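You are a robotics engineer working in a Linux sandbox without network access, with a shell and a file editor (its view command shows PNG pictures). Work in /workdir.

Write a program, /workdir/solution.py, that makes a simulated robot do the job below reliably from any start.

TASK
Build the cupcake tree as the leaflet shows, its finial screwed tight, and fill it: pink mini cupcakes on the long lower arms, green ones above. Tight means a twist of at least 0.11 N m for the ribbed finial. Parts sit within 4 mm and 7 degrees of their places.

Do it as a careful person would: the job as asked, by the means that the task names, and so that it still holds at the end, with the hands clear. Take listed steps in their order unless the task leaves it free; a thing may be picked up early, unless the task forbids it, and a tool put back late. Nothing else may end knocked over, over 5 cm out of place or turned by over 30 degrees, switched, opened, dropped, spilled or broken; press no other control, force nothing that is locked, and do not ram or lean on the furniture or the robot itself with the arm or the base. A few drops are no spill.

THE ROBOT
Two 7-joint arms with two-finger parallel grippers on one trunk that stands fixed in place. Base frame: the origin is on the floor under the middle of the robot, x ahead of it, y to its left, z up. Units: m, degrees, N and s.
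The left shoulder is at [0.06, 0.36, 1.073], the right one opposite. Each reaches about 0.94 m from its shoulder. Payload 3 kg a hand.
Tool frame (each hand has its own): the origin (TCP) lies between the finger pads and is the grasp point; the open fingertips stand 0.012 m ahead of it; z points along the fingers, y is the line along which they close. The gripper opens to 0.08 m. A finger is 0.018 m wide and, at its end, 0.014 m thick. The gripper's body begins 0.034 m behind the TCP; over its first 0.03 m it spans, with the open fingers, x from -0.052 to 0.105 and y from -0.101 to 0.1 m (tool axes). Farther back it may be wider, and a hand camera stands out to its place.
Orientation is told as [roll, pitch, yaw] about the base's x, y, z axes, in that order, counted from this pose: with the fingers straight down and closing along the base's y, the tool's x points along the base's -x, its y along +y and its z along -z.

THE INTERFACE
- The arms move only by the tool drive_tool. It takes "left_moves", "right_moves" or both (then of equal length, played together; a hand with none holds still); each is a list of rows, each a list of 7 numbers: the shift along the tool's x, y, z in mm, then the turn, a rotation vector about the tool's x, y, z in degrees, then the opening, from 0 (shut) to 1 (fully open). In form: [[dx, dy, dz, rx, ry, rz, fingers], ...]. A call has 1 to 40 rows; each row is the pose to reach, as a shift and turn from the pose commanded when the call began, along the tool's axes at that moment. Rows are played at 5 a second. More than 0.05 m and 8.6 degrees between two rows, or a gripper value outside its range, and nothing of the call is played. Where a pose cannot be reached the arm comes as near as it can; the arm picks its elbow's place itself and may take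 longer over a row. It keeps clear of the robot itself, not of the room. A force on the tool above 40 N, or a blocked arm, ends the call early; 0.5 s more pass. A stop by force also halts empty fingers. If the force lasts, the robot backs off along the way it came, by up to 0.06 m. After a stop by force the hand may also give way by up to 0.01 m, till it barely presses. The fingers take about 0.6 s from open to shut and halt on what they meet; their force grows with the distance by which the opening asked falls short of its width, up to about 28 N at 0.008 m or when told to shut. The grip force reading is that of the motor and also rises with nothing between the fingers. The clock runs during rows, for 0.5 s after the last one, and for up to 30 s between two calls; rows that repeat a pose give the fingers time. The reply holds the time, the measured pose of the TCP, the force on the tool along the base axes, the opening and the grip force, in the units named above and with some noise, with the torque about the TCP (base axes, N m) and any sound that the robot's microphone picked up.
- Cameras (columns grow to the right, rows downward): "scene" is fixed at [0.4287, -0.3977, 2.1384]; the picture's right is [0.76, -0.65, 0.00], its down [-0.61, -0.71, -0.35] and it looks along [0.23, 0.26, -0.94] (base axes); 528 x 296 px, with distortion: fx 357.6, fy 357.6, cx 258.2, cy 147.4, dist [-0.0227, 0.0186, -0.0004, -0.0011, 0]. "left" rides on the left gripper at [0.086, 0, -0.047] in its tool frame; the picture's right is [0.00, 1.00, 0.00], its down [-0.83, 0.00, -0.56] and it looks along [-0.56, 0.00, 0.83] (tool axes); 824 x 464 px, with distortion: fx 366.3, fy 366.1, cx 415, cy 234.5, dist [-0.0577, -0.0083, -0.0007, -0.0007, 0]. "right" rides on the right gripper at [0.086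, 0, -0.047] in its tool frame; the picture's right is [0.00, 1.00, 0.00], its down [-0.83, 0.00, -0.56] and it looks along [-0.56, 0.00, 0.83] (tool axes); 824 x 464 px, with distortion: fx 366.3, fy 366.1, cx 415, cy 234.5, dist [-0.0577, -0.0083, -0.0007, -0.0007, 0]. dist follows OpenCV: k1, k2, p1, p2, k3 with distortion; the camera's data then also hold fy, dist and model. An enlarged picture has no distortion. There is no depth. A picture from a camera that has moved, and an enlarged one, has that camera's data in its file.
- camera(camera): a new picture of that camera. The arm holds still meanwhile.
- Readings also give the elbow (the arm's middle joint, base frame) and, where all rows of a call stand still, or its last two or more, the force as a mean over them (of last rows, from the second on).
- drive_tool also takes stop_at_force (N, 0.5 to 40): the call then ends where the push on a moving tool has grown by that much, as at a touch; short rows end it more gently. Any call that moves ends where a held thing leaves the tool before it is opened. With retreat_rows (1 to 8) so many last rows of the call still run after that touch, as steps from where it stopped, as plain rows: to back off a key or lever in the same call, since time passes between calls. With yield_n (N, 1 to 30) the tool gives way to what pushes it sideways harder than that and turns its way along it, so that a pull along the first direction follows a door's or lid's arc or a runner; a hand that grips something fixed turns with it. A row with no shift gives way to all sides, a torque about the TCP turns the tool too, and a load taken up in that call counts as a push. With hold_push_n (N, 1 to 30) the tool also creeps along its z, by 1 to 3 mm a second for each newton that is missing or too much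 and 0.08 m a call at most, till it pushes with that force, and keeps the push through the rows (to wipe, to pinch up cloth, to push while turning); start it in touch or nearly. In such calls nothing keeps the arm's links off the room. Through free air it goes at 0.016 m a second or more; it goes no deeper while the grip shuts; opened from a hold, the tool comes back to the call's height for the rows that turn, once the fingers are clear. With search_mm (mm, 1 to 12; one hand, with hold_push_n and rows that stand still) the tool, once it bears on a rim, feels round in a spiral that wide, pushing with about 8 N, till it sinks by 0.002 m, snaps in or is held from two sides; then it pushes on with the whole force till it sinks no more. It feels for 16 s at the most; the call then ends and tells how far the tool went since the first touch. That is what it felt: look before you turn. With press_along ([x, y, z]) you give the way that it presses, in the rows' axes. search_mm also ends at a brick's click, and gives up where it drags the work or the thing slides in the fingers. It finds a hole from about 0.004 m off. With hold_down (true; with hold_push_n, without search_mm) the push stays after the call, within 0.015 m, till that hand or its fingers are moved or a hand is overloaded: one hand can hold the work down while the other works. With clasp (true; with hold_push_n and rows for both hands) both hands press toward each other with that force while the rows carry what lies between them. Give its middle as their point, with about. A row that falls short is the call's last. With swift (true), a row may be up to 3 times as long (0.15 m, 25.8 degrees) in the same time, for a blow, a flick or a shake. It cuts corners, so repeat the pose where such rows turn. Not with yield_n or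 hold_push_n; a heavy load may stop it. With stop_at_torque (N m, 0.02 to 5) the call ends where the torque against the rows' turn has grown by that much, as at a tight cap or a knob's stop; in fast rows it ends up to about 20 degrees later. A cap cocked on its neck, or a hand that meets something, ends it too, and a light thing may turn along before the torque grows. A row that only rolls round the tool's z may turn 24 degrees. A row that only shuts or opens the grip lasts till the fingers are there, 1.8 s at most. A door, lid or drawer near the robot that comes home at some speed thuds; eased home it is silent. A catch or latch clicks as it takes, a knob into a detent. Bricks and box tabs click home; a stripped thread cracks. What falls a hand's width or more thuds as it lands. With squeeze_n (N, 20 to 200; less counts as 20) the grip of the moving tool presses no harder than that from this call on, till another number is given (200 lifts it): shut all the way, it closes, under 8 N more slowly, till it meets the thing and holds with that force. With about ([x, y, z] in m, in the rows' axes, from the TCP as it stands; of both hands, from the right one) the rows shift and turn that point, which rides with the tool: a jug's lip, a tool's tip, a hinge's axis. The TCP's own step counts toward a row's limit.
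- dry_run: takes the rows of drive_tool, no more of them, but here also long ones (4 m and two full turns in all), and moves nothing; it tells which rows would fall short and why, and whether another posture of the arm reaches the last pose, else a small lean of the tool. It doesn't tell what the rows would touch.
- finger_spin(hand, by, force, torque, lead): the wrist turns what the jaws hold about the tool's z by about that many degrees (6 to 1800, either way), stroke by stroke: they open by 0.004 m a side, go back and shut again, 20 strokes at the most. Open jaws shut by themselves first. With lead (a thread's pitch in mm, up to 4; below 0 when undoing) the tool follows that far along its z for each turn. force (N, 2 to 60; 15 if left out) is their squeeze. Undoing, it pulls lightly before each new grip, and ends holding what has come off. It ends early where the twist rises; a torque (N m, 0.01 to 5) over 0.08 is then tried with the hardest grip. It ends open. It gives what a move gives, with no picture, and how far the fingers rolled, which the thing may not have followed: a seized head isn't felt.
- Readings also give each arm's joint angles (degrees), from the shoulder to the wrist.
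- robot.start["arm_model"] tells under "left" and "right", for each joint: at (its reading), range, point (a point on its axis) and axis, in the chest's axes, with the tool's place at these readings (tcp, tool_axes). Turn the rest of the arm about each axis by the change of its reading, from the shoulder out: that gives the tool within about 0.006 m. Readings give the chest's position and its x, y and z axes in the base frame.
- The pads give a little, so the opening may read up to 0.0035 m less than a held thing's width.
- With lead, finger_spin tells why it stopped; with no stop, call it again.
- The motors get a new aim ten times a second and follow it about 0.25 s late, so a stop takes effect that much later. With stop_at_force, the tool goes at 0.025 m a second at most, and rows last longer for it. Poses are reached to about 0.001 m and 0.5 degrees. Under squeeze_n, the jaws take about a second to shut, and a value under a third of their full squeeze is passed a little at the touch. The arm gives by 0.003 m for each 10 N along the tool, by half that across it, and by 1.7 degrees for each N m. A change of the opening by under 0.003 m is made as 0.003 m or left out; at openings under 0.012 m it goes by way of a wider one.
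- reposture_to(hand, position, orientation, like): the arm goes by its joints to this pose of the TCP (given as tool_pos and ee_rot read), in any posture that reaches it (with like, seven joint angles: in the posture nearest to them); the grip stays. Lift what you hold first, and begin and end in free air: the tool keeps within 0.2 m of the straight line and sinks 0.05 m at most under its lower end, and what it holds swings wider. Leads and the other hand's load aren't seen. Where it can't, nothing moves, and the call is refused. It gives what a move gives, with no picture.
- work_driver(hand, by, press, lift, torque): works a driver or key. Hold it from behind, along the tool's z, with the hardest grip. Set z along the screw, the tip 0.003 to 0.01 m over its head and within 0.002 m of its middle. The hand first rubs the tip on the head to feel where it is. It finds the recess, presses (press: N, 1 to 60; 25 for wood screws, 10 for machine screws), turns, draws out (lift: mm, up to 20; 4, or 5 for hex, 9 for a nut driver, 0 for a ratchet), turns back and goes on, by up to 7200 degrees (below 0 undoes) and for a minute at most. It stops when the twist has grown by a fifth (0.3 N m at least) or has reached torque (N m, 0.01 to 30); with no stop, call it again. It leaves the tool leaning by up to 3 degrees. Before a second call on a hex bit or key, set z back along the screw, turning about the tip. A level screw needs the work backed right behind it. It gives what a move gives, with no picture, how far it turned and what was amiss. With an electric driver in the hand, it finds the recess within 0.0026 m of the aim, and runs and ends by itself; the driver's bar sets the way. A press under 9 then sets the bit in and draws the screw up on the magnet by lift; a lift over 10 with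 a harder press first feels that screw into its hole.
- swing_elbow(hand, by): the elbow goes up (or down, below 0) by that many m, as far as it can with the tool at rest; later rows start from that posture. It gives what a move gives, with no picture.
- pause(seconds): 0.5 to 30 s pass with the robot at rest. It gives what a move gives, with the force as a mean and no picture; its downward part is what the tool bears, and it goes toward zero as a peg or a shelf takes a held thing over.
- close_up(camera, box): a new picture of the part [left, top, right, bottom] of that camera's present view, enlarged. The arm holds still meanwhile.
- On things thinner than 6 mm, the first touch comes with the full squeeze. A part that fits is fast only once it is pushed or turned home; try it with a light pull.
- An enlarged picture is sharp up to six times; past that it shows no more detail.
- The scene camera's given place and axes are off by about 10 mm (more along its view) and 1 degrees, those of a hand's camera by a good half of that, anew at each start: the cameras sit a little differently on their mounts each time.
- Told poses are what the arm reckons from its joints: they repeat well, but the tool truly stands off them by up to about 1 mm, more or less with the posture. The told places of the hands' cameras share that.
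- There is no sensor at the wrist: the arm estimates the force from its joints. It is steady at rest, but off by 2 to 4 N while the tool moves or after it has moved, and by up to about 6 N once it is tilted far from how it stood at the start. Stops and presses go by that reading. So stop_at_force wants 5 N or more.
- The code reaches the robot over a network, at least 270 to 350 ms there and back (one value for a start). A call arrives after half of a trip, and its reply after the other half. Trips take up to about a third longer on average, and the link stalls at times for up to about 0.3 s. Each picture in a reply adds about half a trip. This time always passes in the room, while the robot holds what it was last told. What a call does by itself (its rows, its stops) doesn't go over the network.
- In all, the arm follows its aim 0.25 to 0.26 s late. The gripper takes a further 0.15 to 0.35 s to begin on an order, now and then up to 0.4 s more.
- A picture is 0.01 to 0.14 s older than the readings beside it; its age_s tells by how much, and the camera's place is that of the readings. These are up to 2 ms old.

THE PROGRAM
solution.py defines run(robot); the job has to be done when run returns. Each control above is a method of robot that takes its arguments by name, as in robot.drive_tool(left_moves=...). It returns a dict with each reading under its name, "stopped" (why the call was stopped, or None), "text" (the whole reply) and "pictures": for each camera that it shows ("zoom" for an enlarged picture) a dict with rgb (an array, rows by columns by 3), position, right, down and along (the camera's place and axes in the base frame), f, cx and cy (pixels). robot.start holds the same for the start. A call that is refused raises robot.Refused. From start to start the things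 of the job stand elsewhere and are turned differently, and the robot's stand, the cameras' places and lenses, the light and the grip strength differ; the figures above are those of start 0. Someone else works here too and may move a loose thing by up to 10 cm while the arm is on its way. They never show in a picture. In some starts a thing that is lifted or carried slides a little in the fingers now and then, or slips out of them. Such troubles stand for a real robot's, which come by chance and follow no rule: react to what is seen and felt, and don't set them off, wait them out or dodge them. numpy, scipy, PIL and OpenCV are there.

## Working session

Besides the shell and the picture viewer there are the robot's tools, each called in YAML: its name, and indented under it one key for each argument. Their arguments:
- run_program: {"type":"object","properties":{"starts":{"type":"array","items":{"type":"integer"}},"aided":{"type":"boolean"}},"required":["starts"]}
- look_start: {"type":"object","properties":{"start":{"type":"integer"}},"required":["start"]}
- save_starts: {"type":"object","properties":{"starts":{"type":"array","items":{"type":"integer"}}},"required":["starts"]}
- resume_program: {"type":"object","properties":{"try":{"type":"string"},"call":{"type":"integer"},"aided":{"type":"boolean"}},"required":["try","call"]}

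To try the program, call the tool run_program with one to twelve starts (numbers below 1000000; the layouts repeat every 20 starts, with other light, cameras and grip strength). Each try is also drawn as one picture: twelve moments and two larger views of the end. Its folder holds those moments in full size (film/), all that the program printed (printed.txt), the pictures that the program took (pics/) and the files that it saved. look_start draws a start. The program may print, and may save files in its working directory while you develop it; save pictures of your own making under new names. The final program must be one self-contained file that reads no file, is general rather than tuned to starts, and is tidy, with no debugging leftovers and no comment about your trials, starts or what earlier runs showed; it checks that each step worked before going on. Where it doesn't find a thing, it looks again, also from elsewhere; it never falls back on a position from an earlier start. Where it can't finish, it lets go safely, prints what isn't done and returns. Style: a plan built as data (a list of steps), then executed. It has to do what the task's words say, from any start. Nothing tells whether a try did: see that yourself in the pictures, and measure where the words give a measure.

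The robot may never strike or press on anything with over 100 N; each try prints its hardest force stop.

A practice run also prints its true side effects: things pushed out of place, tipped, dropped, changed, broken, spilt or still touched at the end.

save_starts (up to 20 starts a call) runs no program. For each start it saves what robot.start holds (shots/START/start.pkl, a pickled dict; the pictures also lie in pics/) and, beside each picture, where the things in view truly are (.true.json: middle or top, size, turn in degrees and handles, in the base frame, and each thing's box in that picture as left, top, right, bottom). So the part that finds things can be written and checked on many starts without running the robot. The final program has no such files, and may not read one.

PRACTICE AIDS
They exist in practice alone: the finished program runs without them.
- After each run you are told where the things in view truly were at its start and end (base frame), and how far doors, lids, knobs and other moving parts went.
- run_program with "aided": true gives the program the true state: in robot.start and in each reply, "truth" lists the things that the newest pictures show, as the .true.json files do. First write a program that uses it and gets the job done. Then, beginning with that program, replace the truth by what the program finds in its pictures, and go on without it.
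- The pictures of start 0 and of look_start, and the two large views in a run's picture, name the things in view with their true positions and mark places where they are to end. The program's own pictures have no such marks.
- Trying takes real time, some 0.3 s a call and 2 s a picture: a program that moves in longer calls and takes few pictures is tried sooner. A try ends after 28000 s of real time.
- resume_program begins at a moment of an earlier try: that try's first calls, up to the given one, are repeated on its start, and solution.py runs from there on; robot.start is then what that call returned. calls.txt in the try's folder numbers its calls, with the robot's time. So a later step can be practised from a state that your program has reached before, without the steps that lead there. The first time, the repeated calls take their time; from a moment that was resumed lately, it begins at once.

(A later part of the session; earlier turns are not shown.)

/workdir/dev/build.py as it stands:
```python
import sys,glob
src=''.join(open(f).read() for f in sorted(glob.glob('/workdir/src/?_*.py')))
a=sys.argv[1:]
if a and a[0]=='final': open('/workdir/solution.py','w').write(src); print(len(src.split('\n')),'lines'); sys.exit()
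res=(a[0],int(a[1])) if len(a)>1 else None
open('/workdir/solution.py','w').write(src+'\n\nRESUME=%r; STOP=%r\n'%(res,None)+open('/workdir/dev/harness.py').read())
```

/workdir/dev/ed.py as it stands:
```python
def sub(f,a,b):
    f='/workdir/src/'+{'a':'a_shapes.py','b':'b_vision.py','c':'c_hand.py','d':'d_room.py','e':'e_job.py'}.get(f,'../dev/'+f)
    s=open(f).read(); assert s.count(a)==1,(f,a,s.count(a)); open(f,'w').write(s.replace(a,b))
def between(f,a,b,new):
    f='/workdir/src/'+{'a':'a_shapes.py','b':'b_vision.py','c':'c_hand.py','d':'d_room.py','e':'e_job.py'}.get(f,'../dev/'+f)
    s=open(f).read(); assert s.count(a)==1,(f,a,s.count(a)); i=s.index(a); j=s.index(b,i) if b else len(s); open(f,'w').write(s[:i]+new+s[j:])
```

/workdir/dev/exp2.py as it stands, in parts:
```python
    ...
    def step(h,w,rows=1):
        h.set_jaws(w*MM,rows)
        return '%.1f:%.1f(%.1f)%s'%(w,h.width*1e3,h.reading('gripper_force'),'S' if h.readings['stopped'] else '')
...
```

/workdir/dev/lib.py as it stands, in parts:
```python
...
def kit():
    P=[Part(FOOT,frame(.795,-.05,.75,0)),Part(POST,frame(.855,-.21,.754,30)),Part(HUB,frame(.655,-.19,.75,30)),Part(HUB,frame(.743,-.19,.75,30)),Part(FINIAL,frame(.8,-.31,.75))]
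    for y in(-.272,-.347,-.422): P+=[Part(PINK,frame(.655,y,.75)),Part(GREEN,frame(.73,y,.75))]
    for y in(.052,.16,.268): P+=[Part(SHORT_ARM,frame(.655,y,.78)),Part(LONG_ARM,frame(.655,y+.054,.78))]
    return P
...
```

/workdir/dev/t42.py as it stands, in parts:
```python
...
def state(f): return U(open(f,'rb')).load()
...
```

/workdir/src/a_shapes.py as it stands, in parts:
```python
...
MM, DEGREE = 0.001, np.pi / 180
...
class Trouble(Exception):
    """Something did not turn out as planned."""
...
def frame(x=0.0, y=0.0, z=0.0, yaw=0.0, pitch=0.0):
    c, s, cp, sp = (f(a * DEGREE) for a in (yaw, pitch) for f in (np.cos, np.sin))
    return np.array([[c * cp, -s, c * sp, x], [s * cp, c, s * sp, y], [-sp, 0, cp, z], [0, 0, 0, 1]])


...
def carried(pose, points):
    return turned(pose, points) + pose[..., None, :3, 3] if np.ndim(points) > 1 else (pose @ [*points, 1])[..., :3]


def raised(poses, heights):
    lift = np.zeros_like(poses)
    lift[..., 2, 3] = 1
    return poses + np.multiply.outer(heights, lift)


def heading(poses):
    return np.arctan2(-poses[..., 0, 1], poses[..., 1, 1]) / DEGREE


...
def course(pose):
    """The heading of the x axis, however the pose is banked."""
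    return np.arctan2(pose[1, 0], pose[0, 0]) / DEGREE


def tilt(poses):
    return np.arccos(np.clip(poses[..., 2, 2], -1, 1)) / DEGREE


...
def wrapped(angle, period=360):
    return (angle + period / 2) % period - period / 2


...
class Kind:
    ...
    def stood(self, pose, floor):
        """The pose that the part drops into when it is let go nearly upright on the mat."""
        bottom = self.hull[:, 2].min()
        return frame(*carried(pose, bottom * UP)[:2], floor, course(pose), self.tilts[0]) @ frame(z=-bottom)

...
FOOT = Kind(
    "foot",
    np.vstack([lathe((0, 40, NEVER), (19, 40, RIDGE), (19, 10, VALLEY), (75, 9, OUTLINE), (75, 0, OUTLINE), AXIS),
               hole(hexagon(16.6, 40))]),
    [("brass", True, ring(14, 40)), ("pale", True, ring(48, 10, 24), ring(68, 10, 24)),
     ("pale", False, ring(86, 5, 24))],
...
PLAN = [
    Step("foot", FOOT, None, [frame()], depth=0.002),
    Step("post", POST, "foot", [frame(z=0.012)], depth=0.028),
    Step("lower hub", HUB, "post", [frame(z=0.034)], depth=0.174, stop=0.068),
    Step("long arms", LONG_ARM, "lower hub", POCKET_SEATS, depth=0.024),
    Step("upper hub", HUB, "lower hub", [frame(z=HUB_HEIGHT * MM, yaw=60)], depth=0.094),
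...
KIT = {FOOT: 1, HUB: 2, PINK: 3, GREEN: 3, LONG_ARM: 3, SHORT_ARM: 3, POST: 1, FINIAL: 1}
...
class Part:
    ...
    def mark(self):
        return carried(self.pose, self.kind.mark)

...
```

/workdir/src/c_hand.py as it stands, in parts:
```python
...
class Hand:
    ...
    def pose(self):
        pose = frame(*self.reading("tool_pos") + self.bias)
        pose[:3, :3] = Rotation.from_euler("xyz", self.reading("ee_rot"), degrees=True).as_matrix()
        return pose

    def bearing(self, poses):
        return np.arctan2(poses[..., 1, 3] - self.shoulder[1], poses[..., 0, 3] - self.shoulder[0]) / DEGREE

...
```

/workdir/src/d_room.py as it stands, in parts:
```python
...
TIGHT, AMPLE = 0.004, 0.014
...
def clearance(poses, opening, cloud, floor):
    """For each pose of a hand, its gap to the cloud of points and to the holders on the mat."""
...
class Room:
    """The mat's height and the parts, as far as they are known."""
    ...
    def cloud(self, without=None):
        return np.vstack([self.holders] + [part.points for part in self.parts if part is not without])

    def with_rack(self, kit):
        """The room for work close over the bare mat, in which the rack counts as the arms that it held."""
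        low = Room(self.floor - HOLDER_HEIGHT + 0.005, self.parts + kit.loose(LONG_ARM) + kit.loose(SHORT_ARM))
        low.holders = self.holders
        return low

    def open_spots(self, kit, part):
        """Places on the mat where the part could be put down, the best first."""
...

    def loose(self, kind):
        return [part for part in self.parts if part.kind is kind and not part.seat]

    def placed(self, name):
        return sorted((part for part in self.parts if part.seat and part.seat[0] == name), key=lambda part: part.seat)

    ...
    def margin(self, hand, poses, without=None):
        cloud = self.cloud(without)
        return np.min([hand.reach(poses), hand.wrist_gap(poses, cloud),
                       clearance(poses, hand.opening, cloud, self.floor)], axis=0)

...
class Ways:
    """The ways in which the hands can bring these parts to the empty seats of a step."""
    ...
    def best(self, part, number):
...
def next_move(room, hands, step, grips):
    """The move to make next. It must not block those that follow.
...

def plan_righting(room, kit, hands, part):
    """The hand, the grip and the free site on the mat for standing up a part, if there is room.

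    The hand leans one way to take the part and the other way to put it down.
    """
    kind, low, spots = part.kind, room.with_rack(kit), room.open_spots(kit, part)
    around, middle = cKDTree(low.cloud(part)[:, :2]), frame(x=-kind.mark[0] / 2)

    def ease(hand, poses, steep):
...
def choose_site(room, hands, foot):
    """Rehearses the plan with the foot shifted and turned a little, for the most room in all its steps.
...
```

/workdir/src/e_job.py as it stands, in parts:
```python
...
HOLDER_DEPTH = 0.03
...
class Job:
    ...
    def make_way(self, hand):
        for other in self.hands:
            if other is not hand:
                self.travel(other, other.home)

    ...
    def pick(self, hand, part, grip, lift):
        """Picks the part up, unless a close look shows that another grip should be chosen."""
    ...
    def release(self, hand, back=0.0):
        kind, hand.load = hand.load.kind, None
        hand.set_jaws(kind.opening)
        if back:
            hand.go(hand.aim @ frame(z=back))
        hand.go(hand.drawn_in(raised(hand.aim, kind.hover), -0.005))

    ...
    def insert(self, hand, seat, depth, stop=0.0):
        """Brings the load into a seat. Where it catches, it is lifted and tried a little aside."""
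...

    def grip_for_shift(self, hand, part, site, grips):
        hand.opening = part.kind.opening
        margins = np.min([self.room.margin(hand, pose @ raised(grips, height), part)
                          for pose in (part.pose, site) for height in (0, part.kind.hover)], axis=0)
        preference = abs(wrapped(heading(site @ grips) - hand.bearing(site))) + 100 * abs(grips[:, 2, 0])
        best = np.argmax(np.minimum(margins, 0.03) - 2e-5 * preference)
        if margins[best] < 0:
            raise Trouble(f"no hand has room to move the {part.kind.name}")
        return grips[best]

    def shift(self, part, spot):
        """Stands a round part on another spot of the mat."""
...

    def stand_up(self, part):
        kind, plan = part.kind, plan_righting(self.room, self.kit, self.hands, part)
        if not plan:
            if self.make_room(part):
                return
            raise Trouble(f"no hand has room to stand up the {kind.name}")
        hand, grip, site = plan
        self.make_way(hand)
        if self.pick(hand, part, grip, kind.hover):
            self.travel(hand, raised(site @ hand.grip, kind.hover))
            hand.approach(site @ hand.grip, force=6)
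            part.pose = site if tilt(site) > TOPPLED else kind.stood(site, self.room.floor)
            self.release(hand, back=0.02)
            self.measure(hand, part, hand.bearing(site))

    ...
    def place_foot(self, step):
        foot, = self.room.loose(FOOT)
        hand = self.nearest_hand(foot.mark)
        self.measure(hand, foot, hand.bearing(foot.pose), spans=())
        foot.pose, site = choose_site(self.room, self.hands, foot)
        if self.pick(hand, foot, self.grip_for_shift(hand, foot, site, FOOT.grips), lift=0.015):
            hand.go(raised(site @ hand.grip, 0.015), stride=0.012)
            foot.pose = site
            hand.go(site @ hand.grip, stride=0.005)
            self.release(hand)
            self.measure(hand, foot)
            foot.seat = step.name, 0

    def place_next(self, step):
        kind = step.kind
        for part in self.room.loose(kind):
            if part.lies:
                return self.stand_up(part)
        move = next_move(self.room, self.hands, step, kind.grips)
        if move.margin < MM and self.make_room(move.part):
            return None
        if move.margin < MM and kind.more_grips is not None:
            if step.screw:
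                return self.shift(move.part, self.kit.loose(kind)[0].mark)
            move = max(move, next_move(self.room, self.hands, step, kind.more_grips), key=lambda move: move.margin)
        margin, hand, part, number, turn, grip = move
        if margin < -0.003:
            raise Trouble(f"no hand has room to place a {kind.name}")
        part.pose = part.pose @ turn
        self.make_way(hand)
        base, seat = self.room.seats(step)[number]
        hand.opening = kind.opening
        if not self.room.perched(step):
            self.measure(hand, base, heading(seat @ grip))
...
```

```bash
cd /workdir; cut -c1-230 runs/054_start40/log.txt | grep -v "truth new" | head -90; ls runs/054_start40/*.jpg | tr '\n' ' ' | sed 's#runs/054_start40/##g'
```

```text
== short arms call 173 t 0
  #175 hub e0.96 c1.00 moved [ 0.2 -0.1 -0.5  0.   0.  -0. ] err [-0.74  0.54 -1.37] yaw -0.1 (true tilt 0) 
  pick right short arm [655.57  51.44 780.56] yaw -1 lean -10
  #177 short arm e0.90 c1.00 moved [-0.5  1.2 -1.4  0.1  0.2  0.5] err [ 0.05  0.13 -0.41] yaw -0.1 (true tilt 0) 
  #180 feel 8 N False off [0.44 0.27 0.33] F [-0.2 -1.2  0.2] J7 57 model 34
  holds w 0.0071 f 34.0 J [ 15.  46.  26.  87. -33.  46.  54.]
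  #183 short arm held e0.74 c0.90 moved [-0.1  0.5 -0.2  0.1  3.  -0.1] err [-0.13  0.29 -0.64] yaw -0.3 (true tilt 2) 
Note tumbled #188 arm [605.  75. 872.] -150 66 [([0.628, 0.06, 0.771], 179.0, 50)]
Setback: injected
  survey floor 0.7499 16 [('pin', 653, -273, 749, -18), ('pin', 653, -422, 749, -109), ('pin', 653, -349, 750, 112), ('gre', 727, -423, 749, -114), ('gre', 729, -274, 751, 153), ('gre', 727, -347, 751, 41), ('sho', 655, 267, 780, 
  #208 short arm e0.22 c0.03 moved [ 5.5 -4.1  0.1 -0.2 -0.  -1.2] err [ 182.82 -105.17  181.83] yaw -161.3 (true tilt 50) BAD
  #210 short arm e0.12 c0.03 moved [-1.  -4.8  0.  -0.3  0.1 -0. ] err [ 176.98 -108.23  181.84] yaw -160.1 (true tilt 50) BAD
  #212 short arm e0.18 c0.31 moved [-2.7  2.5 -0.2  0.1  0.3  2.6] err [ 82.04 -87.85 181.89] yaw -37.5 (true tilt 50) BAD
  #214 short arm e0.14 c0.19 moved [ 2.4  0.3 -0.4  0.3 -0.5 -3.3] err [ 78.28 -83.9  181.51] yaw -43.4 (true tilt 50) BAD
  #216 short arm e0.20 c0.15 moved [-3.  -2.8 -0.  -0.2 -0.2  1.9] err [ 109.88 -172.93  181.86] yaw 81.8 (true tilt 50) BAD
  #218 short arm e0.17 c0.15 moved [-0.4 -2.2  0.5  0.1  0.2  0.9] err [ 110.32 -175.49  182.52] yaw 80.9 (true tilt 50) BAD
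  find_fallen [(array([602.,  55., 774.]), np.float64(47.0))]
  #221 short arm e0.92 c1.00 moved [ -0.2   1.5   0.  -12.1   0.5  -3.2] err [ 0.27 -0.38 -0.34] yaw 13.3 (true tilt 50) 
== short arms call 220 t 449
  #224 hub e0.97 c1.00 moved [ 0.   0.3 -0.   0.  -0.   0. ] err [-0.78  0.84 -1.42] yaw -0.1 (true tilt 0) 
  pick right short arm [650.86  58.08 797.44] yaw -180 lean -10
  #227 short arm e0.62 c0.88 moved [ -0.4   4.2   0.1 -16.5   0.4   0.3] err [-0.03  0.11  0.65] yaw 13.7 (true tilt 50) 
  #232 feel 8 N False off [-0.04  0.2   0.34] F [ 0.4 -0.5 -0.3] J7 -72 model -145
  holds w 0.0069 f 34.1 J [  1.  44.  43. 103. -93.  43. -79.]
  #235 short arm held e0.86 c0.90 moved [ 1.6  0.2 -1.5  1.3  0.6 -0.2] err [-0.18  0.13 -1.5 ] yaw -1.6 (true tilt 49) 
  #238 short arm held e0.77 c0.90 moved [ 1.6  0.6 -1.9  0.2 -0.6 -0.1] err [ 0.65  1.   -1.32] yaw -0.9 (true tilt 3) 
  #242 drive_tool F [0.3, 0.7, 0.4] w 0.0069 stopped in row 2 (right hand): the force on the tool changed by as much as was asked; the commanded pose now l
  #242 feel 6 N True off [0.25 0.57 8.95] F [0.3 0.7 0.4] J7 18 model 4
  #245 short arm e0.90 c1.00 moved [ 1.3  0.1 -0.5  0.9  1.4  0.2] err [ 0.87  0.6  -1.42] yaw 0.1 (true tilt 2) 
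== short arms call 244 t 506
  #248 hub e0.91 c0.96 moved [ 0.5 -0.8  1.1 -0.3  0.4  0.6] err [ 0.77 -0.08 -0.33] yaw 0.5 (true tilt 0) 
  pick left short arm [655.27 266.69 780.15] yaw -180 lean 0
  #250 short arm e0.94 c1.00 moved [ 0.4  0.6  0.5  0.2 -0.   0. ] err [ 0.63 -0.54  0.97] yaw 0.3 (true tilt 0) 
  #253 feel 8 N False off [ 0.65  0.57 -0.11] F [-0.5 -0.3 -0.6] J7 -134 model -171
  holds w 0.0067 f 33.8 J [ -51.   56.   68.  109.  -60.   62. -136.]
  #256 short arm held e0.82 c1.00 moved [-0.5 -0.2  0.1 -0.2 -0.4  0. ] err [ 1.35 -0.3   0.18] yaw 0.2 (true tilt 0) 
Note tumbled #260 arm [665. 285. 879.] 177 61 [([0.684, 0.244, 0.77], -45.0, 48)]
Setback: injected
  survey floor 0.7499 16 [('pin', 653, -273, 749, -18), ('pin', 653, -422, 749, -109), ('pin', 653, -349, 750, 112), ('gre', 727, -423, 749, -114), ('gre', 729, -274, 751, 153), ('gre', 727, -347, 751, 41), ('sho', 656, 159, 781, 
  #280 short arm e0.20 c0.23 moved [-1.   4.3 -0.2  0.3  0.2 -1.8] err [-96.79  13.2    0.01] yaw 118.7 (true tilt 2) BAD
  #282 short arm e0.16 c0.11 moved [-2.7  2.7  0.4  0.3  0.9 -0.6] err [-94.13  13.38   0.7 ] yaw 119.9 (true tilt 2) BAD
  #284 short arm e0.18 c0.23 moved [-2.2 -3.6 -0.2 -0.7 -0.2  2.8] err [-66.24 -70.94   0.25] yaw -116.7 (true tilt 2) BAD
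  #286 short arm e0.19 c0.27 moved [-0.5 -0.9  0.1  0.  -0.1  4.3] err [-64.06 -73.07   0.48] yaw -115.2 (true tilt 2) BAD
  find_fallen [(array([698., 225., 776.]), np.float64(37.0))]
  #289 short arm e0.64 c0.92 moved [ 1.5  3.8  1.4 -3.7 10.7  6.3] err [-1.03 -0.06  2.82] yaw 2.1 (true tilt 48) 
== short arms call 288 t 600
  #292 hub e0.90 c0.96 moved [-0.9  1.1 -0.4  0.3 -0.1 -0.2] err [-0.47  0.91 -0.75] yaw 0.3 (true tilt 0) 
  pick right short arm [655.58 159.3  780.63] yaw 179 lean 10
  #294 short arm e0.98 c1.00 moved [-0.9  1.  -1.   0.1 -0.1  0.4] err [-0.23 -0.07 -0.11] yaw -0.1 (true tilt 0) 
  #297 feel 8 N False off [ 0.5  -0.32  0.03] F [ 0.1 -0.1  0. ] J7 -116 model -139
  holds w 0.0071 f 34.0 J [  15.   68.   50.   59.  -58.   66. -117.]
  #300 short arm held e0.86 c1.00 moved [ 0.   0.3 -0.1 -0.1 -0.3 -0.1] err [ 0.47 -0.5  -1.05] yaw -0.3 (true tilt 0) 
  #303 short arm held e0.87 c1.00 moved [ 0.   0.3 -0.2 -0.1 -0.2 -0.1] err [-0.28 -0.16 -0.95] yaw -0.0 (true tilt 0) 
  #305 drive_tool F [0.4, 0.2, -0.3] w 0.0071 stopped in row 2 (right hand): the force on the tool changed by as much as was asked; the commanded pose now l
  #305 feel 6 N True off [ 0.8  -0.27  6.31] F [ 0.4  0.2 -0.3] J7 -41 model -59
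  #308 short arm e0.94 c1.00 moved [ 1.4  0.5 -0.9  0.2  1.1  0.1] err [-0.17 -0.1  -0.84] yaw -0.6 (true tilt 1) 
== short arms call 307 t 642
Setback: no hand has room to place a short arm
  survey floor 0.7499 17 [('pin', 653, -273, 749, -18), ('pin', 653, -422, 749, -109), ('pin', 653, -349, 750, 112), ('gre', 727, -423, 749, -114), ('gre', 729, -274, 751, 153), ('gre', 727, -347, 751, 41), ('fin', 797, -311, 750,
  #315 short arm e0.62 c0.88 moved [ 1.8  0.3 -0.  -0.9 -0.   0.4] err [-0.16  0.13  1.43] yaw 0.6 (true tilt 48) 
== short arms call 314 t 655
Setback: no hand has room to place a short arm
  survey floor 0.7499 17 [('pin', 653, -273, 749, -18), ('pin', 653, -422, 749, -109), ('pin', 653, -349, 750, 112), ('gre', 727, -423, 749, -114), ('gre', 729, -274, 751, 153), ('gre', 727, -347, 751, 41), ('fin', 797, -311, 750,
  #322 short arm e0.61 c0.92 moved [ 0.1  0.3  0.2 -0.5  0.  -0. ] err [0.12 0.12 1.43] yaw 0.6 (true tilt 48) 
== short arms call 321 t 673
Setback: no hand has room to place a short arm
  survey floor 0.7499 17 [('pin', 653, -273, 749, -18), ('pin', 653, -422, 749, -109), ('pin', 653, -349, 750, 112), ('gre', 727, -423, 749, -114), ('gre', 729, -274, 751, 153), ('gre', 727, -347, 751, 41), ('fin', 797, -311, 750,
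  #329 short arm e0.62 c0.88 moved [-0.1  0.1 -0.  -0.5 -0.  -0. ] err [0.01 0.13 1.44] yaw 0.6 (true tilt 48) 
== short arms call 328 t 692
Setback: no hand has room to place a short arm
  survey floor 0.7499 17 [('pin', 653, -273, 749, -18), ('pin', 653, -422, 749, -109), ('pin', 653, -349, 750, 112), ('gre', 727, -423, 749, -114), ('gre', 729, -274, 751, 153), ('gre', 727, -347, 751, 41), ('fin', 797, -311, 750,
  #336 short arm e0.62 c0.92 moved [ 0.   0.4 -0.1 -0.6  0.   0.1] err [0.1  0.35 1.33] yaw 0.7 (true tilt 48) 
== short arms call 335 t 710
Setback: no hand has room to place a short arm
  survey floor 0.7499 17 [('pin', 653, -273, 749, -18), ('pin', 653, -422, 749, -109), ('pin', 653, -349, 750, 112), ('gre', 727, -423, 749, -114), ('gre', 729, -274, 751, 153), ('gre', 727, -347, 751, 41), ('fin', 797, -311, 750,
  #343 short arm e0.60 c0.92 moved [-1.1 -0.1  0.  -0.8 -0.  -0.1] err [-0.63  0.63  2.13] yaw 0.8 (true tilt 48) 
== short arms call 342 t 729
Setback: no hand has room to place a short arm
Not done: short arms
175_hub.jpg 177_short.jpg 183_short.jpg 208_short.jpg 210_short.jpg 212_short.jpg 214_short.jpg 216_short.jpg 218_short.jpg 221_short.jpg 224_hub.jpg 227_short.jpg 235_short.jpg 238_short.jpg 245_short.jpg 248_hub.jpg 250_short.jpg 256_short.jpg 280_short.jpg 282_short.jpg 284_short.jpg 286_short.jpg 289_short.jpg 292_hub.jpg 294_short.jpg 300_short.jpg 303_short.jpg 308_short.jpg 315_short.jpg 322_short.jpg 329_short.jpg 336_short.jpg 343_short.jpg 
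```

View /workdir/runs/054_start40/315_short.jpg

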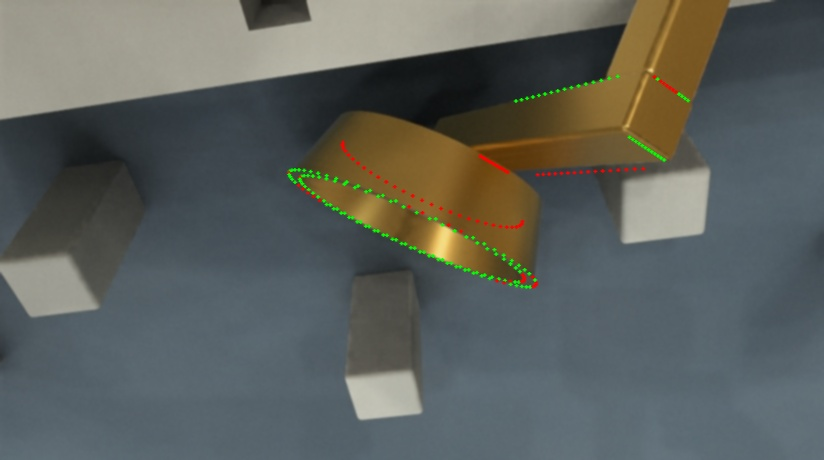

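```bash
cd /workdir; grep -l "hub" runs/*/printed.txt | head; grep -h "^Not \(hub\|post\)" runs/*/log.txt | head -30; echo; grep -c "left the tool" runs/*/calls.txt | grep -v ":0" | head; echo; grep -H "Setback" runs/02[7]*/printed.txt runs/042*/log.txt runs/048*/log.txt | awk -F: '!s[$1]++' | cut -c1-220; echo; grep -l "Setback.*left the tool" runs/0[0-2]*/log.txt | tr '\n' ' '
```

```text
runs/009_start1/printed.txt
runs/013_start2/printed.txt
runs/021_start1/printed.txt
runs/021_start2/printed.txt
runs/021_start3/printed.txt
runs/021_start4/printed.txt
runs/042_start31/printed.txt
runs/045_start31/printed.txt
Not hub 1 [1 0 0] 0 #203
Not hub 2 [ 0 -1  0] 0 #213
Not post 2 [ 0  1 -1] 0 #224
Not hub 3 [-1  0  0] 0 #203
Not hub 3 [ 1 -1  0] 0 #214
Not post 2 [ 2  1 -1] 0 #224
Not hub 2 [0 0 0] 0 #205
Not hub 3 [0 0 0] 0 #216
Not post 1 [0 1 0] 0 #227
Not hub 2 [ 0 -1 -1] 0 #213
Not hub 1 [-1 -1 -1] 0 #223
Not post 3 [ 0 -1 -1] 0 #233


runs/027_start25/printed.txt:Setback: the green cupcake has slid too far in the right hand
runs/027_start27/printed.txt:Setback: the right hand did not get hold of the finial
runs/027_start28/printed.txt:Setback: the pink cupcake does not sit in the right hand as it should
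runs/042_start31/log.txt:Setback: the right hand did not get where it should: stopped in row 5 (right hand): the held thing left the tool; the commanded pose is now the measured one
runs/042_start34/log.txt:Setback: the post does not sit in the right hand as it should
runs/048_start36/log.txt:Setback: a green cupcake is not where it should be
runs/048_start39/log.txt:Setback: the pink cupcake does not sit in the right hand as it should
runs/048_start40/log.txt:Setback: the right hand did not get where it should: stopped in row 7 (right hand): the held thing left the tool; the commanded pose is now the measured one

runs/020_start19/log.txt runs/020_start22/log.txt runs/022_start17/log.txt runs/022_start18/log.txt runs/024_start17/log.txt 
```

```bash
cd /workdir; for r in 020_start19 020_start22 022_start17 022_start18 024_start17 042_start31 042_start34 048_start39 048_start36; do echo "--- $r"; grep -m1 -B4 "Setback" runs/$r/log.txt | cut -c1-170; done
```

```text
--- 020_start19
  pick left long arm [654.41 321.99 780.53] yaw 180 lean -5
  #114 long arm e0.95 c1.00 moved [ 1.   0.9 -0.6  0.  -0.   0. ] err [0.42 0.81 0.22] yaw -0.1 (true tilt 0) 
  #118 feel 8 N False off [ 0.08 -0.93 -0.62] F [ 0.3  0.9 -0.3] J7 -143 model -177
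  holds w 0.0070 f 40.7 J [ -48.   63.   66.   97.  -61.   70. -144.]
Setback: there is no free way for the left hand
--- 020_start22
  pick left long arm [654.14 213.26 780.58] yaw -180 lean -5
  #113 long arm e0.95 c1.00 moved [ 1.1  0.8  0.2 -0.1 -0.2 -0.3] err [0.27 0.34 1.02] yaw -0.1 (true tilt 0) 
  #115 feel 8 N False off [ 0.23 -0.48  0.31] F [0.3 1.2 1.5] J7 -136 model -168
  #117 drive_tool F [0.0, -0.5, -0.1] w 0.0 stopped in row 5 (left hand): the held thing left the tool; the commanded pose is now the measured one
Setback: the left hand did not get where it should: stopped in row 5 (left hand): the held thing left the tool; the commanded pose is now the measured one
--- 022_start17
  pick left short arm [653.23 267.91 779.6 ] yaw 180 lean 0
  #187 short arm e0.98 c1.00 moved [ 2.3 -0.3  0.2 -0.4  0.2 -0. ] err [ 0.42 -0.53  0.18] yaw -0.0 (true tilt 0) 
  #191 feel 8 N False off [ 0.2   0.44 -0.5 ] F [0.3 1.7 1.3] J7 -195 model -172
  #193 drive_tool F [-1.1, 1.5, -2.1] w 0.0 stopped in row 6 (left hand): the held thing left the tool; the commanded pose is now the measured one
Setback: the left hand did not get where it should: stopped in row 6 (left hand): the held thing left the tool; the commanded pose is now the measured one
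--- 022_start18
  pick left long arm [652.62 211.99 779.69] yaw -180 lean -5
  #136 long arm e0.95 c1.00 moved [ 2.1  0.4  1.   0.3  0.2 -0.1] err [-0.32 -1.4   1.18] yaw 0.0 (true tilt 0) 
  #139 feel 8 N False off [ 0.23  0.07 -0.22] F [-0.4  0.5 -0.6] J7 -137 model -167
  #141 drive_tool F [-2.6, -0.3, -0.7] w 0.0 stopped in row 4 (left hand): the held thing left the tool; the commanded pose is now the measured one
Setback: the left hand did not get where it should: stopped in row 4 (left hand): the held thing left the tool; the commanded pose is now the measured one
--- 024_start17
  pick left long arm [652.82 213.43 779.98] yaw -180 lean -5
  #146 long arm e0.86 c1.00 moved [ 3.   0.7 -0.1  0.   0.1 -0.5] err [0.77 0.55 0.25] yaw -0.4 (true tilt 0) 
  #148 feel 8 N False off [-0.3  -0.28 -0.1 ] F [-1.3  2.1  2.4] J7 -137 model -168
  #150 drive_tool F [-0.5, 1.0, 0.1] w 0.0 stopped in row 5 (left hand): the held thing left the tool; the commanded pose is now the measured one
Setback: the left hand did not get where it should: stopped in row 5 (left hand): the held thing left the tool; the commanded pose is now the measured one
--- 042_start31
  #58 post e0.86 c0.60 moved [-1.4 -0.7  0.1  0.1  0.1 -1. ]  
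  #62 feel 8 N False off [-0.29 -1.08 -1.58] F [ 0.9 -0.9 -0.8] J7 -44 model -50
  #64 drive_tool F [0.8, 0.3, -2.1] w 0.0 stopped in row 5 (right hand): the held thing left the tool; the commanded pose is now the measured one
  #64 follow failed: from [ 855. -212.  935.] hd 60 tilt 8 roll -5 [ -4.1  61.1  28.1  49.2 -19.7  68.6 -44.5] to [ 855. -211.  991.] hd 60 tilt 8 roll -5 at [ 855. -211.
Setback: the right hand did not get where it should: stopped in row 5 (right hand): the held thing left the tool; the commanded pose is now the measured one
--- 042_start34
  #59 post e0.81 c0.76 moved [-0.8 -0.4  0.3  0.2  0.1  0.6]  
  #64 feel 8 N False off [ 0.07  0.09 -0.74] F [2.2 1.7 1.4] J7 -45 model -49
  holds w 0.0088 f 0.0 J [ -1.  60.  25.  40. -16.  77. -46.]
  #67 post held e0.33 c0.35 moved [  0.1   0.4 -10.4  -0.    6.1  -0. ]  BAD
Setback: the post does not sit in the right hand as it should
--- 048_start39
  #336 pink cupcake held e0.40 c0.61 moved [ 1.6 -0.  11.6  0.  -6.7  0. ]  
  #339 drive_tool F [2.7, 1.8, 2.1] w 0.0429 stopped in row 1 (right hand): the force on the tool changed by as much as was asked; the commanded pose now l
  #339 feel 6 N True off [0.47 0.31 7.04] F [2.7 1.8 2.1] J7 -2 model -7
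  #341 pink cupcake held e0.29 c0.61 moved [-0.1  0.2 -4.7  0.  -2.4  0. ]  BAD
Setback: the pink cupcake does not sit in the right hand as it should
--- 048_start36
  pick right green cupcake [ 729.61 -347.51  751.56] yaw 173 lean 15
  #347 green cupcake e0.03 c0.03 moved [-0.   0.2  0.   0.   0.   0. ]  BAD
  #349 green cupcake e0.02 c0.03 moved [-0.4  0.1  0.   0.  -0.  -0. ]  BAD
  #351 green cupcake e0.02 c0.03 moved [ 0.1 -0.2 -0.   0.   0.  -0. ]  BAD
Setback: a green cupcake is not where it should be
```

```bash
cd /workdir; cp -r src old/src_054; cd dev; python3 - <<'E'
from ed import *
D='/workdir/src/d_room.py'; J='/workdir/src/e_job.py'
sub(D,'''    def loose(self, kind):
''','''    def open_sites(self, kit, part):
        """The poses in which the part could stand on the open spots, the best first."""
        kind, around = part.kind, cKDTree(self.with_rack(kit).cloud(part)[:, :2])
        sites = [kind.stood(frame(*spot, turn) @ frame(x=-kind.mark[0] / 2), self.floor)
                 for spot in self.open_spots(kit, part)[:10] for turn in range(0, 360, 360 if kind.rolls else 45)]
        return [site for site in sites if around.query(carried(site, kind.hull)[:, :2])[0].min() > 0.02]

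    def loose(self, kind):
''')
sub(D,'''def plan_righting(room''','''def handy_sites(room, kit, hands, step, move, grips):
    """The open sites from which a hand could make a move for which there is no room now."""
    stand_ins = [Part(step.kind, site) for site in room.open_sites(kit, move.part)]
    ways = Ways(Room(room.floor, [part for part in room.parts if part is not move.part]), hands, step, stand_ins, grips)
    return [part.pose for part in stand_ins if ways.best(part, move.seat).margin > TIGHT]


def plan_shift(room, hands, part, sites, grips):
    """The hand, the grip and the site for moving a part to one of the sites, if there is room."""
    kind, options = part.kind, []
    grips = grips[clearance(grips, kind.opening, kind.hull, floor=-np.inf) > MM]
    for hand in hands:
        hand.opening = kind.opening
        taking, *placings = (np.min([room.margin(hand, raised(pose @ grips, height), part)
                                     for height in (0, kind.hover)], axis=0) for pose in (part.pose, *sites))
        for rank, (site, placing) in enumerate(zip(sites, placings)):
            margins = np.minimum(taking, placing)
            dislike = rank + abs(wrapped(heading(site @ grips) - hand.bearing(site))) + 100 * abs(grips[:, 2, 0])
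            scores = np.minimum(margins, 0.03) - 2e-5 * dislike
            options += [(scores.max(), hand, grips[scores.argmax()], site)] if margins[scores.argmax()] > 0 else []
    return max(options, key=lambda option: option[0])[1:] if options else None


def plan_righting(room''')
between(J,'    def grip_for_shift(','    def stand_up(','''    def shift(self, part, sites):
        """Stands the part on one of these sites of the mat, and tells whether a hand has room for that."""
        plan = plan_shift(self.room, self.hands, part, sites, part.kind.more_grips)
        if plan:
            hand, grip, site = plan
            self.make_way(hand)
            if self.pick(hand, part, grip, part.kind.hover):
                self.insert(hand, site, HOLDER_DEPTH)
                part.pose = site
                self.release(hand)
        return bool(plan)

    def make_room(self, part):
        """Moves away a cupcake that stands close to the part, and tells whether one could be moved."""
        others = sorted(self.room.parts, key=lambda other: norm(other.mark - part.mark))[1:]
        return any(self.shift(other, self.room.open_sites(self.kit, other)[:3]) for other in others
                   if other.kind.soft and not other.seat and not other.lies and norm(other.mark - part.mark) < 0.07)

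''')
sub(J,'''        if self.pick(hand, foot, self.grip_for_shift(hand, foot, site, FOOT.grips), lift=0.015):
''','''        plan = plan_shift(self.room, [hand], foot, [site], FOOT.grips)
        if not plan:
            raise Trouble("no hand has room to move the foot")
        if self.pick(hand, foot, plan[1], lift=0.015):
''')
sub(J,'''            if step.screw:
                return self.shift(move.part, self.kit.loose(kind)[0].mark)
            move = max(move, next_move(self.room, self.hands, step, kind.more_grips), key=lambda move: move.margin)
''','''            grips = kind.grips if step.screw else kind.more_grips
            move = max(move, next_move(self.room, self.hands, step, grips), key=lambda move: move.margin)
            if move.margin < MM and self.shift(move.part, handy_sites(self.room, self.kit, self.hands, step, move, grips)):
                return None
''')
E
sed -n 1,30p t42.py; cat ed.py; grep -n "def stand_up" -B22 ../src/e_job.py | head -40
```

```text
from lib import *
import pickle,sys
K={k.name:k for k in KIT}
class U(pickle.Unpickler):
    def persistent_load(s,p): return K[p[1]] if p[0]=='kind' else None if p[0]=='robot' else globals()[p[1]]
def state(f): return U(open(f,'rb')).load()
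if __name__=='__main__':
  for f in sorted(glob.glob('../runs/048_start3[57]/state*.pk'),key=lambda f:(f.split('/')[2],int(f.split('state')[1][:-3]))):
    j=state(f); step=next(s for s in PLAN if j.to_do(s))
    if not step.base: 
        foot,=j.room.loose(FOOT); a,b=choose_site(j.room,j.hands,foot); print('site',(b[:2,3]*1e3).round(),heading(b).round()); continue
    m=next_move(j.room,j.hands,step,step.kind.grips)
    print(f[12:],step.name,'%.1f'%(m.margin*1e3),m.hand.side,m.part.seat,m.seat,(m.part.mark*1e3).round(),heading(m.grip).round(),tilt(m.grip).round())
def sub(f,a,b):
    f='/workdir/src/'+{'a':'a_shapes.py','b':'b_vision.py','c':'c_hand.py','d':'d_room.py','e':'e_job.py'}.get(f,'../dev/'+f)
    s=open(f).read(); assert s.count(a)==1,(f,a,s.count(a)); open(f,'w').write(s.replace(a,b))
def between(f,a,b,new):
    f='/workdir/src/'+{'a':'a_shapes.py','b':'b_vision.py','c':'c_hand.py','d':'d_room.py','e':'e_job.py'}.get(f,'../dev/'+f)
    s=open(f).read(); assert s.count(a)==1,(f,a,s.count(a)); i=s.index(a); j=s.index(b,i) if b else len(s); open(f,'w').write(s[:i]+new+s[j:])
234-        best = np.argmax(np.minimum(margins, 0.03) - 2e-5 * preference)
235-        if margins[best] < 0:
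236-            raise Trouble(f"no hand has room to move the {part.kind.name}")
237-        return grips[best]
238-
239-    def shift(self, part, spot):
240-        """Stands a round part on another spot of the mat."""
241-        site = frame(*spot[:2], self.room.floor, heading(part.pose))
242-        hand = self.nearest_hand(part.mark)
243-        if self.pick(hand, part, self.grip_for_shift(hand, part, site, part.kind.more_grips), part.kind.hover):
244-            self.insert(hand, site, HOLDER_DEPTH)
245-            part.pose = site
246-            self.release(hand)
247-
248-    def make_room(self, part):
249-        """Moves away the nearest cupcake that stands close to the part, and tells whether there was one."""
250-        for other in sorted(self.room.parts, key=lambda other: norm(other.mark - part.mark))[1:]:
251-            if other.kind.soft and not other.seat and not other.lies and norm(other.mark - part.mark) < 0.07:
252-                self.shift(other, self.room.open_spots(self.kit, other)[0])
253-                return True
254-        return False
255-
256:    def stand_up(self, part):Traceback (most recent call last):
  File "<stdin>", line 3, in <module>
  File "/workdir/dev/ed.py", line 3, in sub
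    s=open(f).read(); assert s.count(a)==1,(f,a,s.count(a)); open(f,'w').write(s.replace(a,b))
      ~~~~^^^
FileNotFoundError: [Errno 2] No such file or directory: '/workdir/src/../dev//workdir/src/d_room.py'
```

```bash
cd /workdir/dev; cat > /tmp/e.py <<'E'
from ed import *
D='d'; J='e'
sub(D,'''    def loose(self, kind):
''','''    def open_sites(self, kit, part):
        """The poses in which the part could stand on the open spots, the best first."""
        kind, around = part.kind, cKDTree(self.with_rack(kit).cloud(part)[:, :2])
        sites = [kind.stood(frame(*spot, turn) @ frame(x=-kind.mark[0] / 2), self.floor)
                 for spot in self.open_spots(kit, part)[:10] for turn in range(0, 360, 360 if kind.rolls else 45)]
        return [site for site in sites if around.query(carried(site, kind.hull)[:, :2])[0].min() > 0.02]

    def loose(self, kind):
''')
sub(D,'''def plan_righting(room''','''def handy_sites(room, kit, hands, step, move, grips):
    """The open sites from which a hand could make a move for which there is no room now."""
    stand_ins = [Part(step.kind, site) for site in room.open_sites(kit, move.part)]
    ways = Ways(Room(room.floor, [part for part in room.parts if part is not move.part]), hands, step, stand_ins, grips)
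    return [part.pose for part in stand_ins if ways.best(part, move.seat).margin > TIGHT]


def plan_shift(room, hands, part, sites, grips):
    """The hand, the grip and the site for moving a part to one of the sites, if there is room."""
    kind, options = part.kind, []
    grips = grips[clearance(grips, kind.opening, kind.hull, floor=-np.inf) > MM]
    for hand in hands:
        hand.opening = kind.opening
        taking, *placings = (np.min([room.margin(hand, raised(pose @ grips, height), part)
                                     for height in (0, kind.hover)], axis=0) for pose in (part.pose, *sites))
        for rank, (site, placing) in enumerate(zip(sites, placings)):
            margins = np.minimum(taking, placing)
            dislike = rank + abs(wrapped(heading(site @ grips) - hand.bearing(site))) + 100 * abs(grips[:, 2, 0])
            scores = np.minimum(margins, 0.03) - 2e-5 * dislike
            options += [(scores.max(), hand, grips[scores.argmax()], site)] if margins[scores.argmax()] > 0 else []
    return max(options, key=lambda option: option[0])[1:] if options else None


def plan_righting(room''')
between(J,'    def grip_for_shift(','    def stand_up(','''    def shift(self, part, sites):
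        """Stands the part on one of these sites of the mat, and tells whether a hand has room for that."""
        plan = plan_shift(self.room, self.hands, part, sites, part.kind.more_grips)
        if plan:
            hand, grip, site = plan
            self.make_way(hand)
            if self.pick(hand, part, grip, part.kind.hover):
                self.insert(hand, site, HOLDER_DEPTH)
                part.pose = site
                self.release(hand)
        return bool(plan)

    def make_room(self, part):
        """Moves away a cupcake that stands close to the part, and tells whether one could be moved."""
        others = sorted(self.room.parts, key=lambda other: norm(other.mark - part.mark))[1:]
        return any(self.shift(other, self.room.open_sites(self.kit, other)[:3]) for other in others
                   if other.kind.soft and not other.seat and not other.lies and norm(other.mark - part.mark) < 0.07)

''')
sub(J,'''        if self.pick(hand, foot, self.grip_for_shift(hand, foot, site, FOOT.grips), lift=0.015):
''','''        plan = plan_shift(self.room, [hand], foot, [site], FOOT.grips)
        if not plan:
            raise Trouble("no hand has room to move the foot")
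        if self.pick(hand, foot, plan[1], lift=0.015):
''')
sub(J,'''            if step.screw:
                return self.shift(move.part, self.kit.loose(kind)[0].mark)
            move = max(move, next_move(self.room, self.hands, step, kind.more_grips), key=lambda move: move.margin)
''','''            grips = kind.grips if step.screw else kind.more_grips
            move = max(move, next_move(self.room, self.hands, step, grips), key=lambda move: move.margin)
            sites = handy_sites(self.room, self.kit, self.hands, step, move, grips) if move.margin < MM else []
            if self.shift(move.part, sites):
                return None
''')
E
PYTHONPATH=. python3 /tmp/e.py; cat > t46.py <<'E'
from t42 import *
import time
for k in KIT:
    g=k.more_grips if k.more_grips is not None else k.grips
    print(k.name,len(g),(clearance(g,k.opening,k.hull,-np.inf)>MM).sum())
j=state('../runs/054_start40/state314.pk'); step=PLAN[5]; kind=step.kind
t=time.time()
m=next_move(j.room,j.hands,step,kind.more_grips); print(m.margin,m.hand.side)
s=handy_sites(j.room,j.kit,j.hands,step,m,kind.more_grips); print(len(s),time.time()-t)
for x in s[:30]: print((x[:3,3]*1e3).round(),course(x).round())
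h,g,site=plan_shift(j.room,j.hands,m.part,s,kind.more_grips); print(h.side,heading(g),tilt(g),tilt(m.part.pose@g),tilt(site@g),(site[:3,3]*1e3).round(),course(site),time.time()-t)
for f in glob.glob('../runs/048_start3[5678]/state[34]?.pk'):
    j=state(f)
    if j.room.placed('foot'): continue
    foot,=j.room.loose(FOOT); foot.pose,site=choose_site(j.room,j.hands,foot); h=min(j.hands,key=lambda h:norm(h.shoulder-foot.mark))
    _,g,_=plan_shift(j.room,[h],foot,[site],FOOT.grips); print(f,heading(foot.pose@g).round(),tilt(g).round())
E
python3 t46.py; grep -h "pick .* foot" ../runs/048_start3[5678]/log.txt
```

```text
foot 108 108
hub 72 72
pink cupcake 252 252
green cupcake 252 252
long arm 30 28
short arm 30 30
post 18 18
finial 168 168
-0.006157824870460349 left
6 0.21462631225585938
[838. 188. 771.] -135.0
[838. 288. 771.] -135.0
[827. 292. 771.] -90.0
[838. 213. 771.] -135.0
[838. 313. 771.] -135.0
[827. 317. 771.] -90.0
left 0.0 25.000000000000004 22.64950656869275 0.9999999999999002 [827. 292. 771.] -90.00000000000001 0.23758697509765625
../runs/048_start37/state37.pk 30.0 8.0
../runs/048_start38/state37.pk 35.0 8.0
../runs/048_start36/state37.pk 100.0 8.0
../runs/048_start35/state39.pk -26.0 8.0
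  pick right foot [795.11 -51.04 751.06] yaw 10 lean -8
  pick right foot [794.86 -50.26 750.14] yaw 10 lean -8
  pick right foot [794.77 -50.33 749.61] yaw 20 lean -8
  pick right foot [794.67 -49.57 750.07] yaw 40 lean -8
```

```bash
cd /workdir/dev; cat > t47.py <<'E'
from t42 import *
def old(room, hand, part, site, grips):
        hand.opening = part.kind.opening
        margins = np.min([room.margin(hand, pose @ raised(grips, height), part)
                          for pose in (part.pose, site) for height in (0, part.kind.hover)], axis=0)
        preference = abs(wrapped(heading(site @ grips) - hand.bearing(site))) + 100 * abs(grips[:, 2, 0])
        best = np.argmax(np.minimum(margins, 0.03) - 2e-5 * preference)
        return grips[best],margins[best]
for f in sorted(glob.glob('../runs/048_start3[5678]/state[34]?.pk')):
    j=state(f)
    if j.room.placed('foot'): continue
    foot,=j.room.loose(FOOT); foot.pose,site=choose_site(j.room,j.hands,foot); h=min(j.hands,key=lambda h:norm(h.shoulder-foot.mark))
    _,g,_=plan_shift(j.room,[h],foot,[site],FOOT.grips); g0,m=old(j.room,h,foot,site,FOOT.grips); print(f,heading(foot.pose@g).round(),tilt(g).round(),heading(foot.pose@g0).round(),tilt(g0).round(),m)
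E
python3 t47.py; cd ..; python3 dev/build.py 054_start40 314;  echo "STOP=6" >> solution.py; sed -n 1,3p runs/054_start40/calls.txt
```

```text
../runs/048_start35/state39.pk -26.0 8.0 -26.0 8.0 0.01322722714394331
../runs/048_start36/state37.pk 100.0 8.0 100.0 8.0 0.011756612276361711
../runs/048_start37/state37.pk 30.0 8.0 30.0 8.0 0.007813207805156708
../runs/048_start38/state37.pk 35.0 8.0 35.0 8.0 0.014335518702864647
1 1.5 s drive_tool
2 1.9 s camera
3 4.5 s drive_tool
```

resume_program:
  try: "054_start40"
  call: 314
  aided: true

```text
start 40: the program ran to its end; ended at 745 s after 32 calls; force stops 0; side effects: none; picture: runs/055_start40/film.png
truly, at the start (base frame, m): cupcake tree foot middle [0.795, -0.05, 0.77], turned -60.0 degrees; six-sided post middle [0.855, -0.21, 0.858], turned -90.0 degrees; arm hub middle [0.655, -0.19, 0.79], turned -90.0 degrees; long cup arm middle [0.71, 0.322, 0.778], turned 0.0 degrees; pink mini cupcake middle [0.655, -0.272, 0.774], turned -90.0 degrees; long cup arm middle [0.71, 0.214, 0.778], turned 0.0 degrees; pink mini cupcake middle [0.655, -0.347, 0.774], turned -90.0 degrees; long cup arm middle [0.71, 0.106, 0.778], turned 0.0 degrees; pink mini cupcake middle [0.655, -0.422, 0.774], turned -90.0 degrees; arm hub middle [0.743, -0.19, 0.79], turned -90.0 degrees; short cup arm middle [0.69, 0.268, 0.778], turned 0.0 degrees; green mini cupcake middle [0.73, -0.272, 0.774], turned -90.0 degrees; short cup arm middle [0.69, 0.16, 0.778], turned 0.0 degrees; green mini cupcake middle [0.73, -0.347, 0.774], turned -90.0 degrees; short cup arm middle [0.69, 0.052, 0.778], turned 0.0 degrees; green mini cupcake middle [0.73, -0.422, 0.774], turned -90.0 degrees
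truly, at the end (base frame, m): cupcake tree foot middle [0.751, -0.062, 0.77], turned -41.0 degrees; six-sided post middle [0.751, -0.062, 0.866], turned -101.0 degrees; arm hub middle [0.751, -0.062, 0.836], turned -41.0 degrees; long cup arm middle [0.68, -0.087, 0.873], turned -161.0 degrees; pink mini cupcake middle [0.655, -0.272, 0.774], turned -90.0 degrees; long cup arm middle [0.766, 0.013, 0.874], turned 79.0 degrees; pink mini cupcake middle [0.655, -0.347, 0.774], turned -90.0 degrees; long cup arm middle [0.809, -0.112, 0.873], turned -41.0 degrees; pink mini cupcake middle [0.655, -0.422, 0.774], turned -90.0 degrees; arm hub middle [0.751, -0.062, 0.916], turned -100.0 degrees; short cup arm middle [0.679, 0.26, 0.772], turned -20.0 degrees; green mini cupcake middle [0.73, -0.272, 0.774], turned -90.0 degrees; short cup arm middle [0.742, -0.117, 0.954], turned -100.0 degrees; green mini cupcake middle [0.73, -0.347, 0.774], turned -90.0 degrees; short cup arm middle [0.631, 0.07, 0.771], turned -133.0 degrees; green mini cupcake middle [0.73, -0.422, 0.774], turned -90.0 degrees
Note stand_up #317 short arm [695. 238. 775.] tilt 56 heading -51
Setback: no hand has room to stand up the short arm
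Note stand_up #324 short arm [694. 238. 776.] tilt 56 heading -51
Setback: no hand has room to stand up the short arm
Note stand_up #331 short arm [694. 239. 775.] tilt 56 heading -52
Setback: no hand has room to stand up the short arm
Note stand_up #338 short arm [694. 238. 775.] tilt 56 heading -52
Setback: no hand has room to stand up the short arm
Note stand_up #345 short arm [695. 238. 775.] tilt 56 heading -51
Setback: no hand has room to stand up the short arm
Not done: short arms
calls 346 time 744.8 cpu 44 wall 466
```

```bash
cd /workdir; cut -c1-200 runs/055_start40/log.txt | grep -v "truth new" | head -50
```

```text
  #316 short arm e0.77 c0.96 moved [ -9.4   4.4 -11.2  24.3   0.3  17.6] err [ 0.65 -0.48  0.17] yaw -30.6 (true tilt 56) 
  #317 short arm e0.71 c1.00 moved [-1.1 -0.1  0.3  0.   0.1 -0. ] err [-0.07 -0.5   1.06] yaw -30.6 (true tilt 56) 
== short arms call 315 t 654
Note stand_up #317 short arm [695. 238. 775.] tilt 56 heading -51
Setback: no hand has room to stand up the short arm
  survey floor 0.7499 17 [('pin', 653, -273, 749, -18), ('pin', 653, -422, 749, -109), ('pin', 653, -349, 750, 112), ('gre', 727, -423, 749, -114), ('gre', 729, -274, 751, 153), ('gre', 727, -347, 751
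  #324 short arm e0.61 c0.92 moved [-0.6 -0.4 -0.2  0.6 -0.2 -0.5] err [-0.51 -0.14  1.23] yaw -31.5 (true tilt 56) 
== short arms call 323 t 679
Note stand_up #324 short arm [694. 238. 776.] tilt 56 heading -51
Setback: no hand has room to stand up the short arm
  survey floor 0.7499 17 [('pin', 653, -273, 749, -18), ('pin', 653, -422, 749, -109), ('pin', 653, -349, 750, 112), ('gre', 727, -423, 749, -114), ('gre', 729, -274, 751, 153), ('gre', 727, -347, 751
  #331 short arm e0.65 c0.92 moved [-0.2 -0.1 -0.2  0.1 -0.1  0. ] err [-0.71  0.1   1.19] yaw -31.6 (true tilt 56) 
== short arms call 330 t 698
Note stand_up #331 short arm [694. 239. 775.] tilt 56 heading -52
Setback: no hand has room to stand up the short arm
  survey floor 0.7499 17 [('pin', 653, -273, 749, -18), ('pin', 653, -422, 749, -109), ('pin', 653, -349, 750, 112), ('gre', 727, -423, 749, -114), ('gre', 729, -274, 751, 153), ('gre', 727, -347, 751
  #338 short arm e0.66 c0.92 moved [ 0.1 -0.2 -0.   0.1  0.   0.1] err [-0.76  0.02  1.07] yaw -31.6 (true tilt 56) 
== short arms call 337 t 717
Note stand_up #338 short arm [694. 238. 775.] tilt 56 heading -52
Setback: no hand has room to stand up the short arm
  survey floor 0.7499 17 [('pin', 653, -273, 749, -18), ('pin', 653, -422, 749, -109), ('pin', 653, -349, 750, 112), ('gre', 727, -423, 749, -114), ('gre', 729, -274, 751, 153), ('gre', 727, -347, 751
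  #345 short arm e0.50 c0.92 moved [ 1.   0.4  0.2 -0.4  0.   0.2] err [ 0.12 -0.31  0.59] yaw -31.2 (true tilt 56) 
== short arms call 344 t 735
Note stand_up #345 short arm [695. 238. 775.] tilt 56 heading -51
Setback: no hand has room to stand up the short arm
Not done: short arms
```

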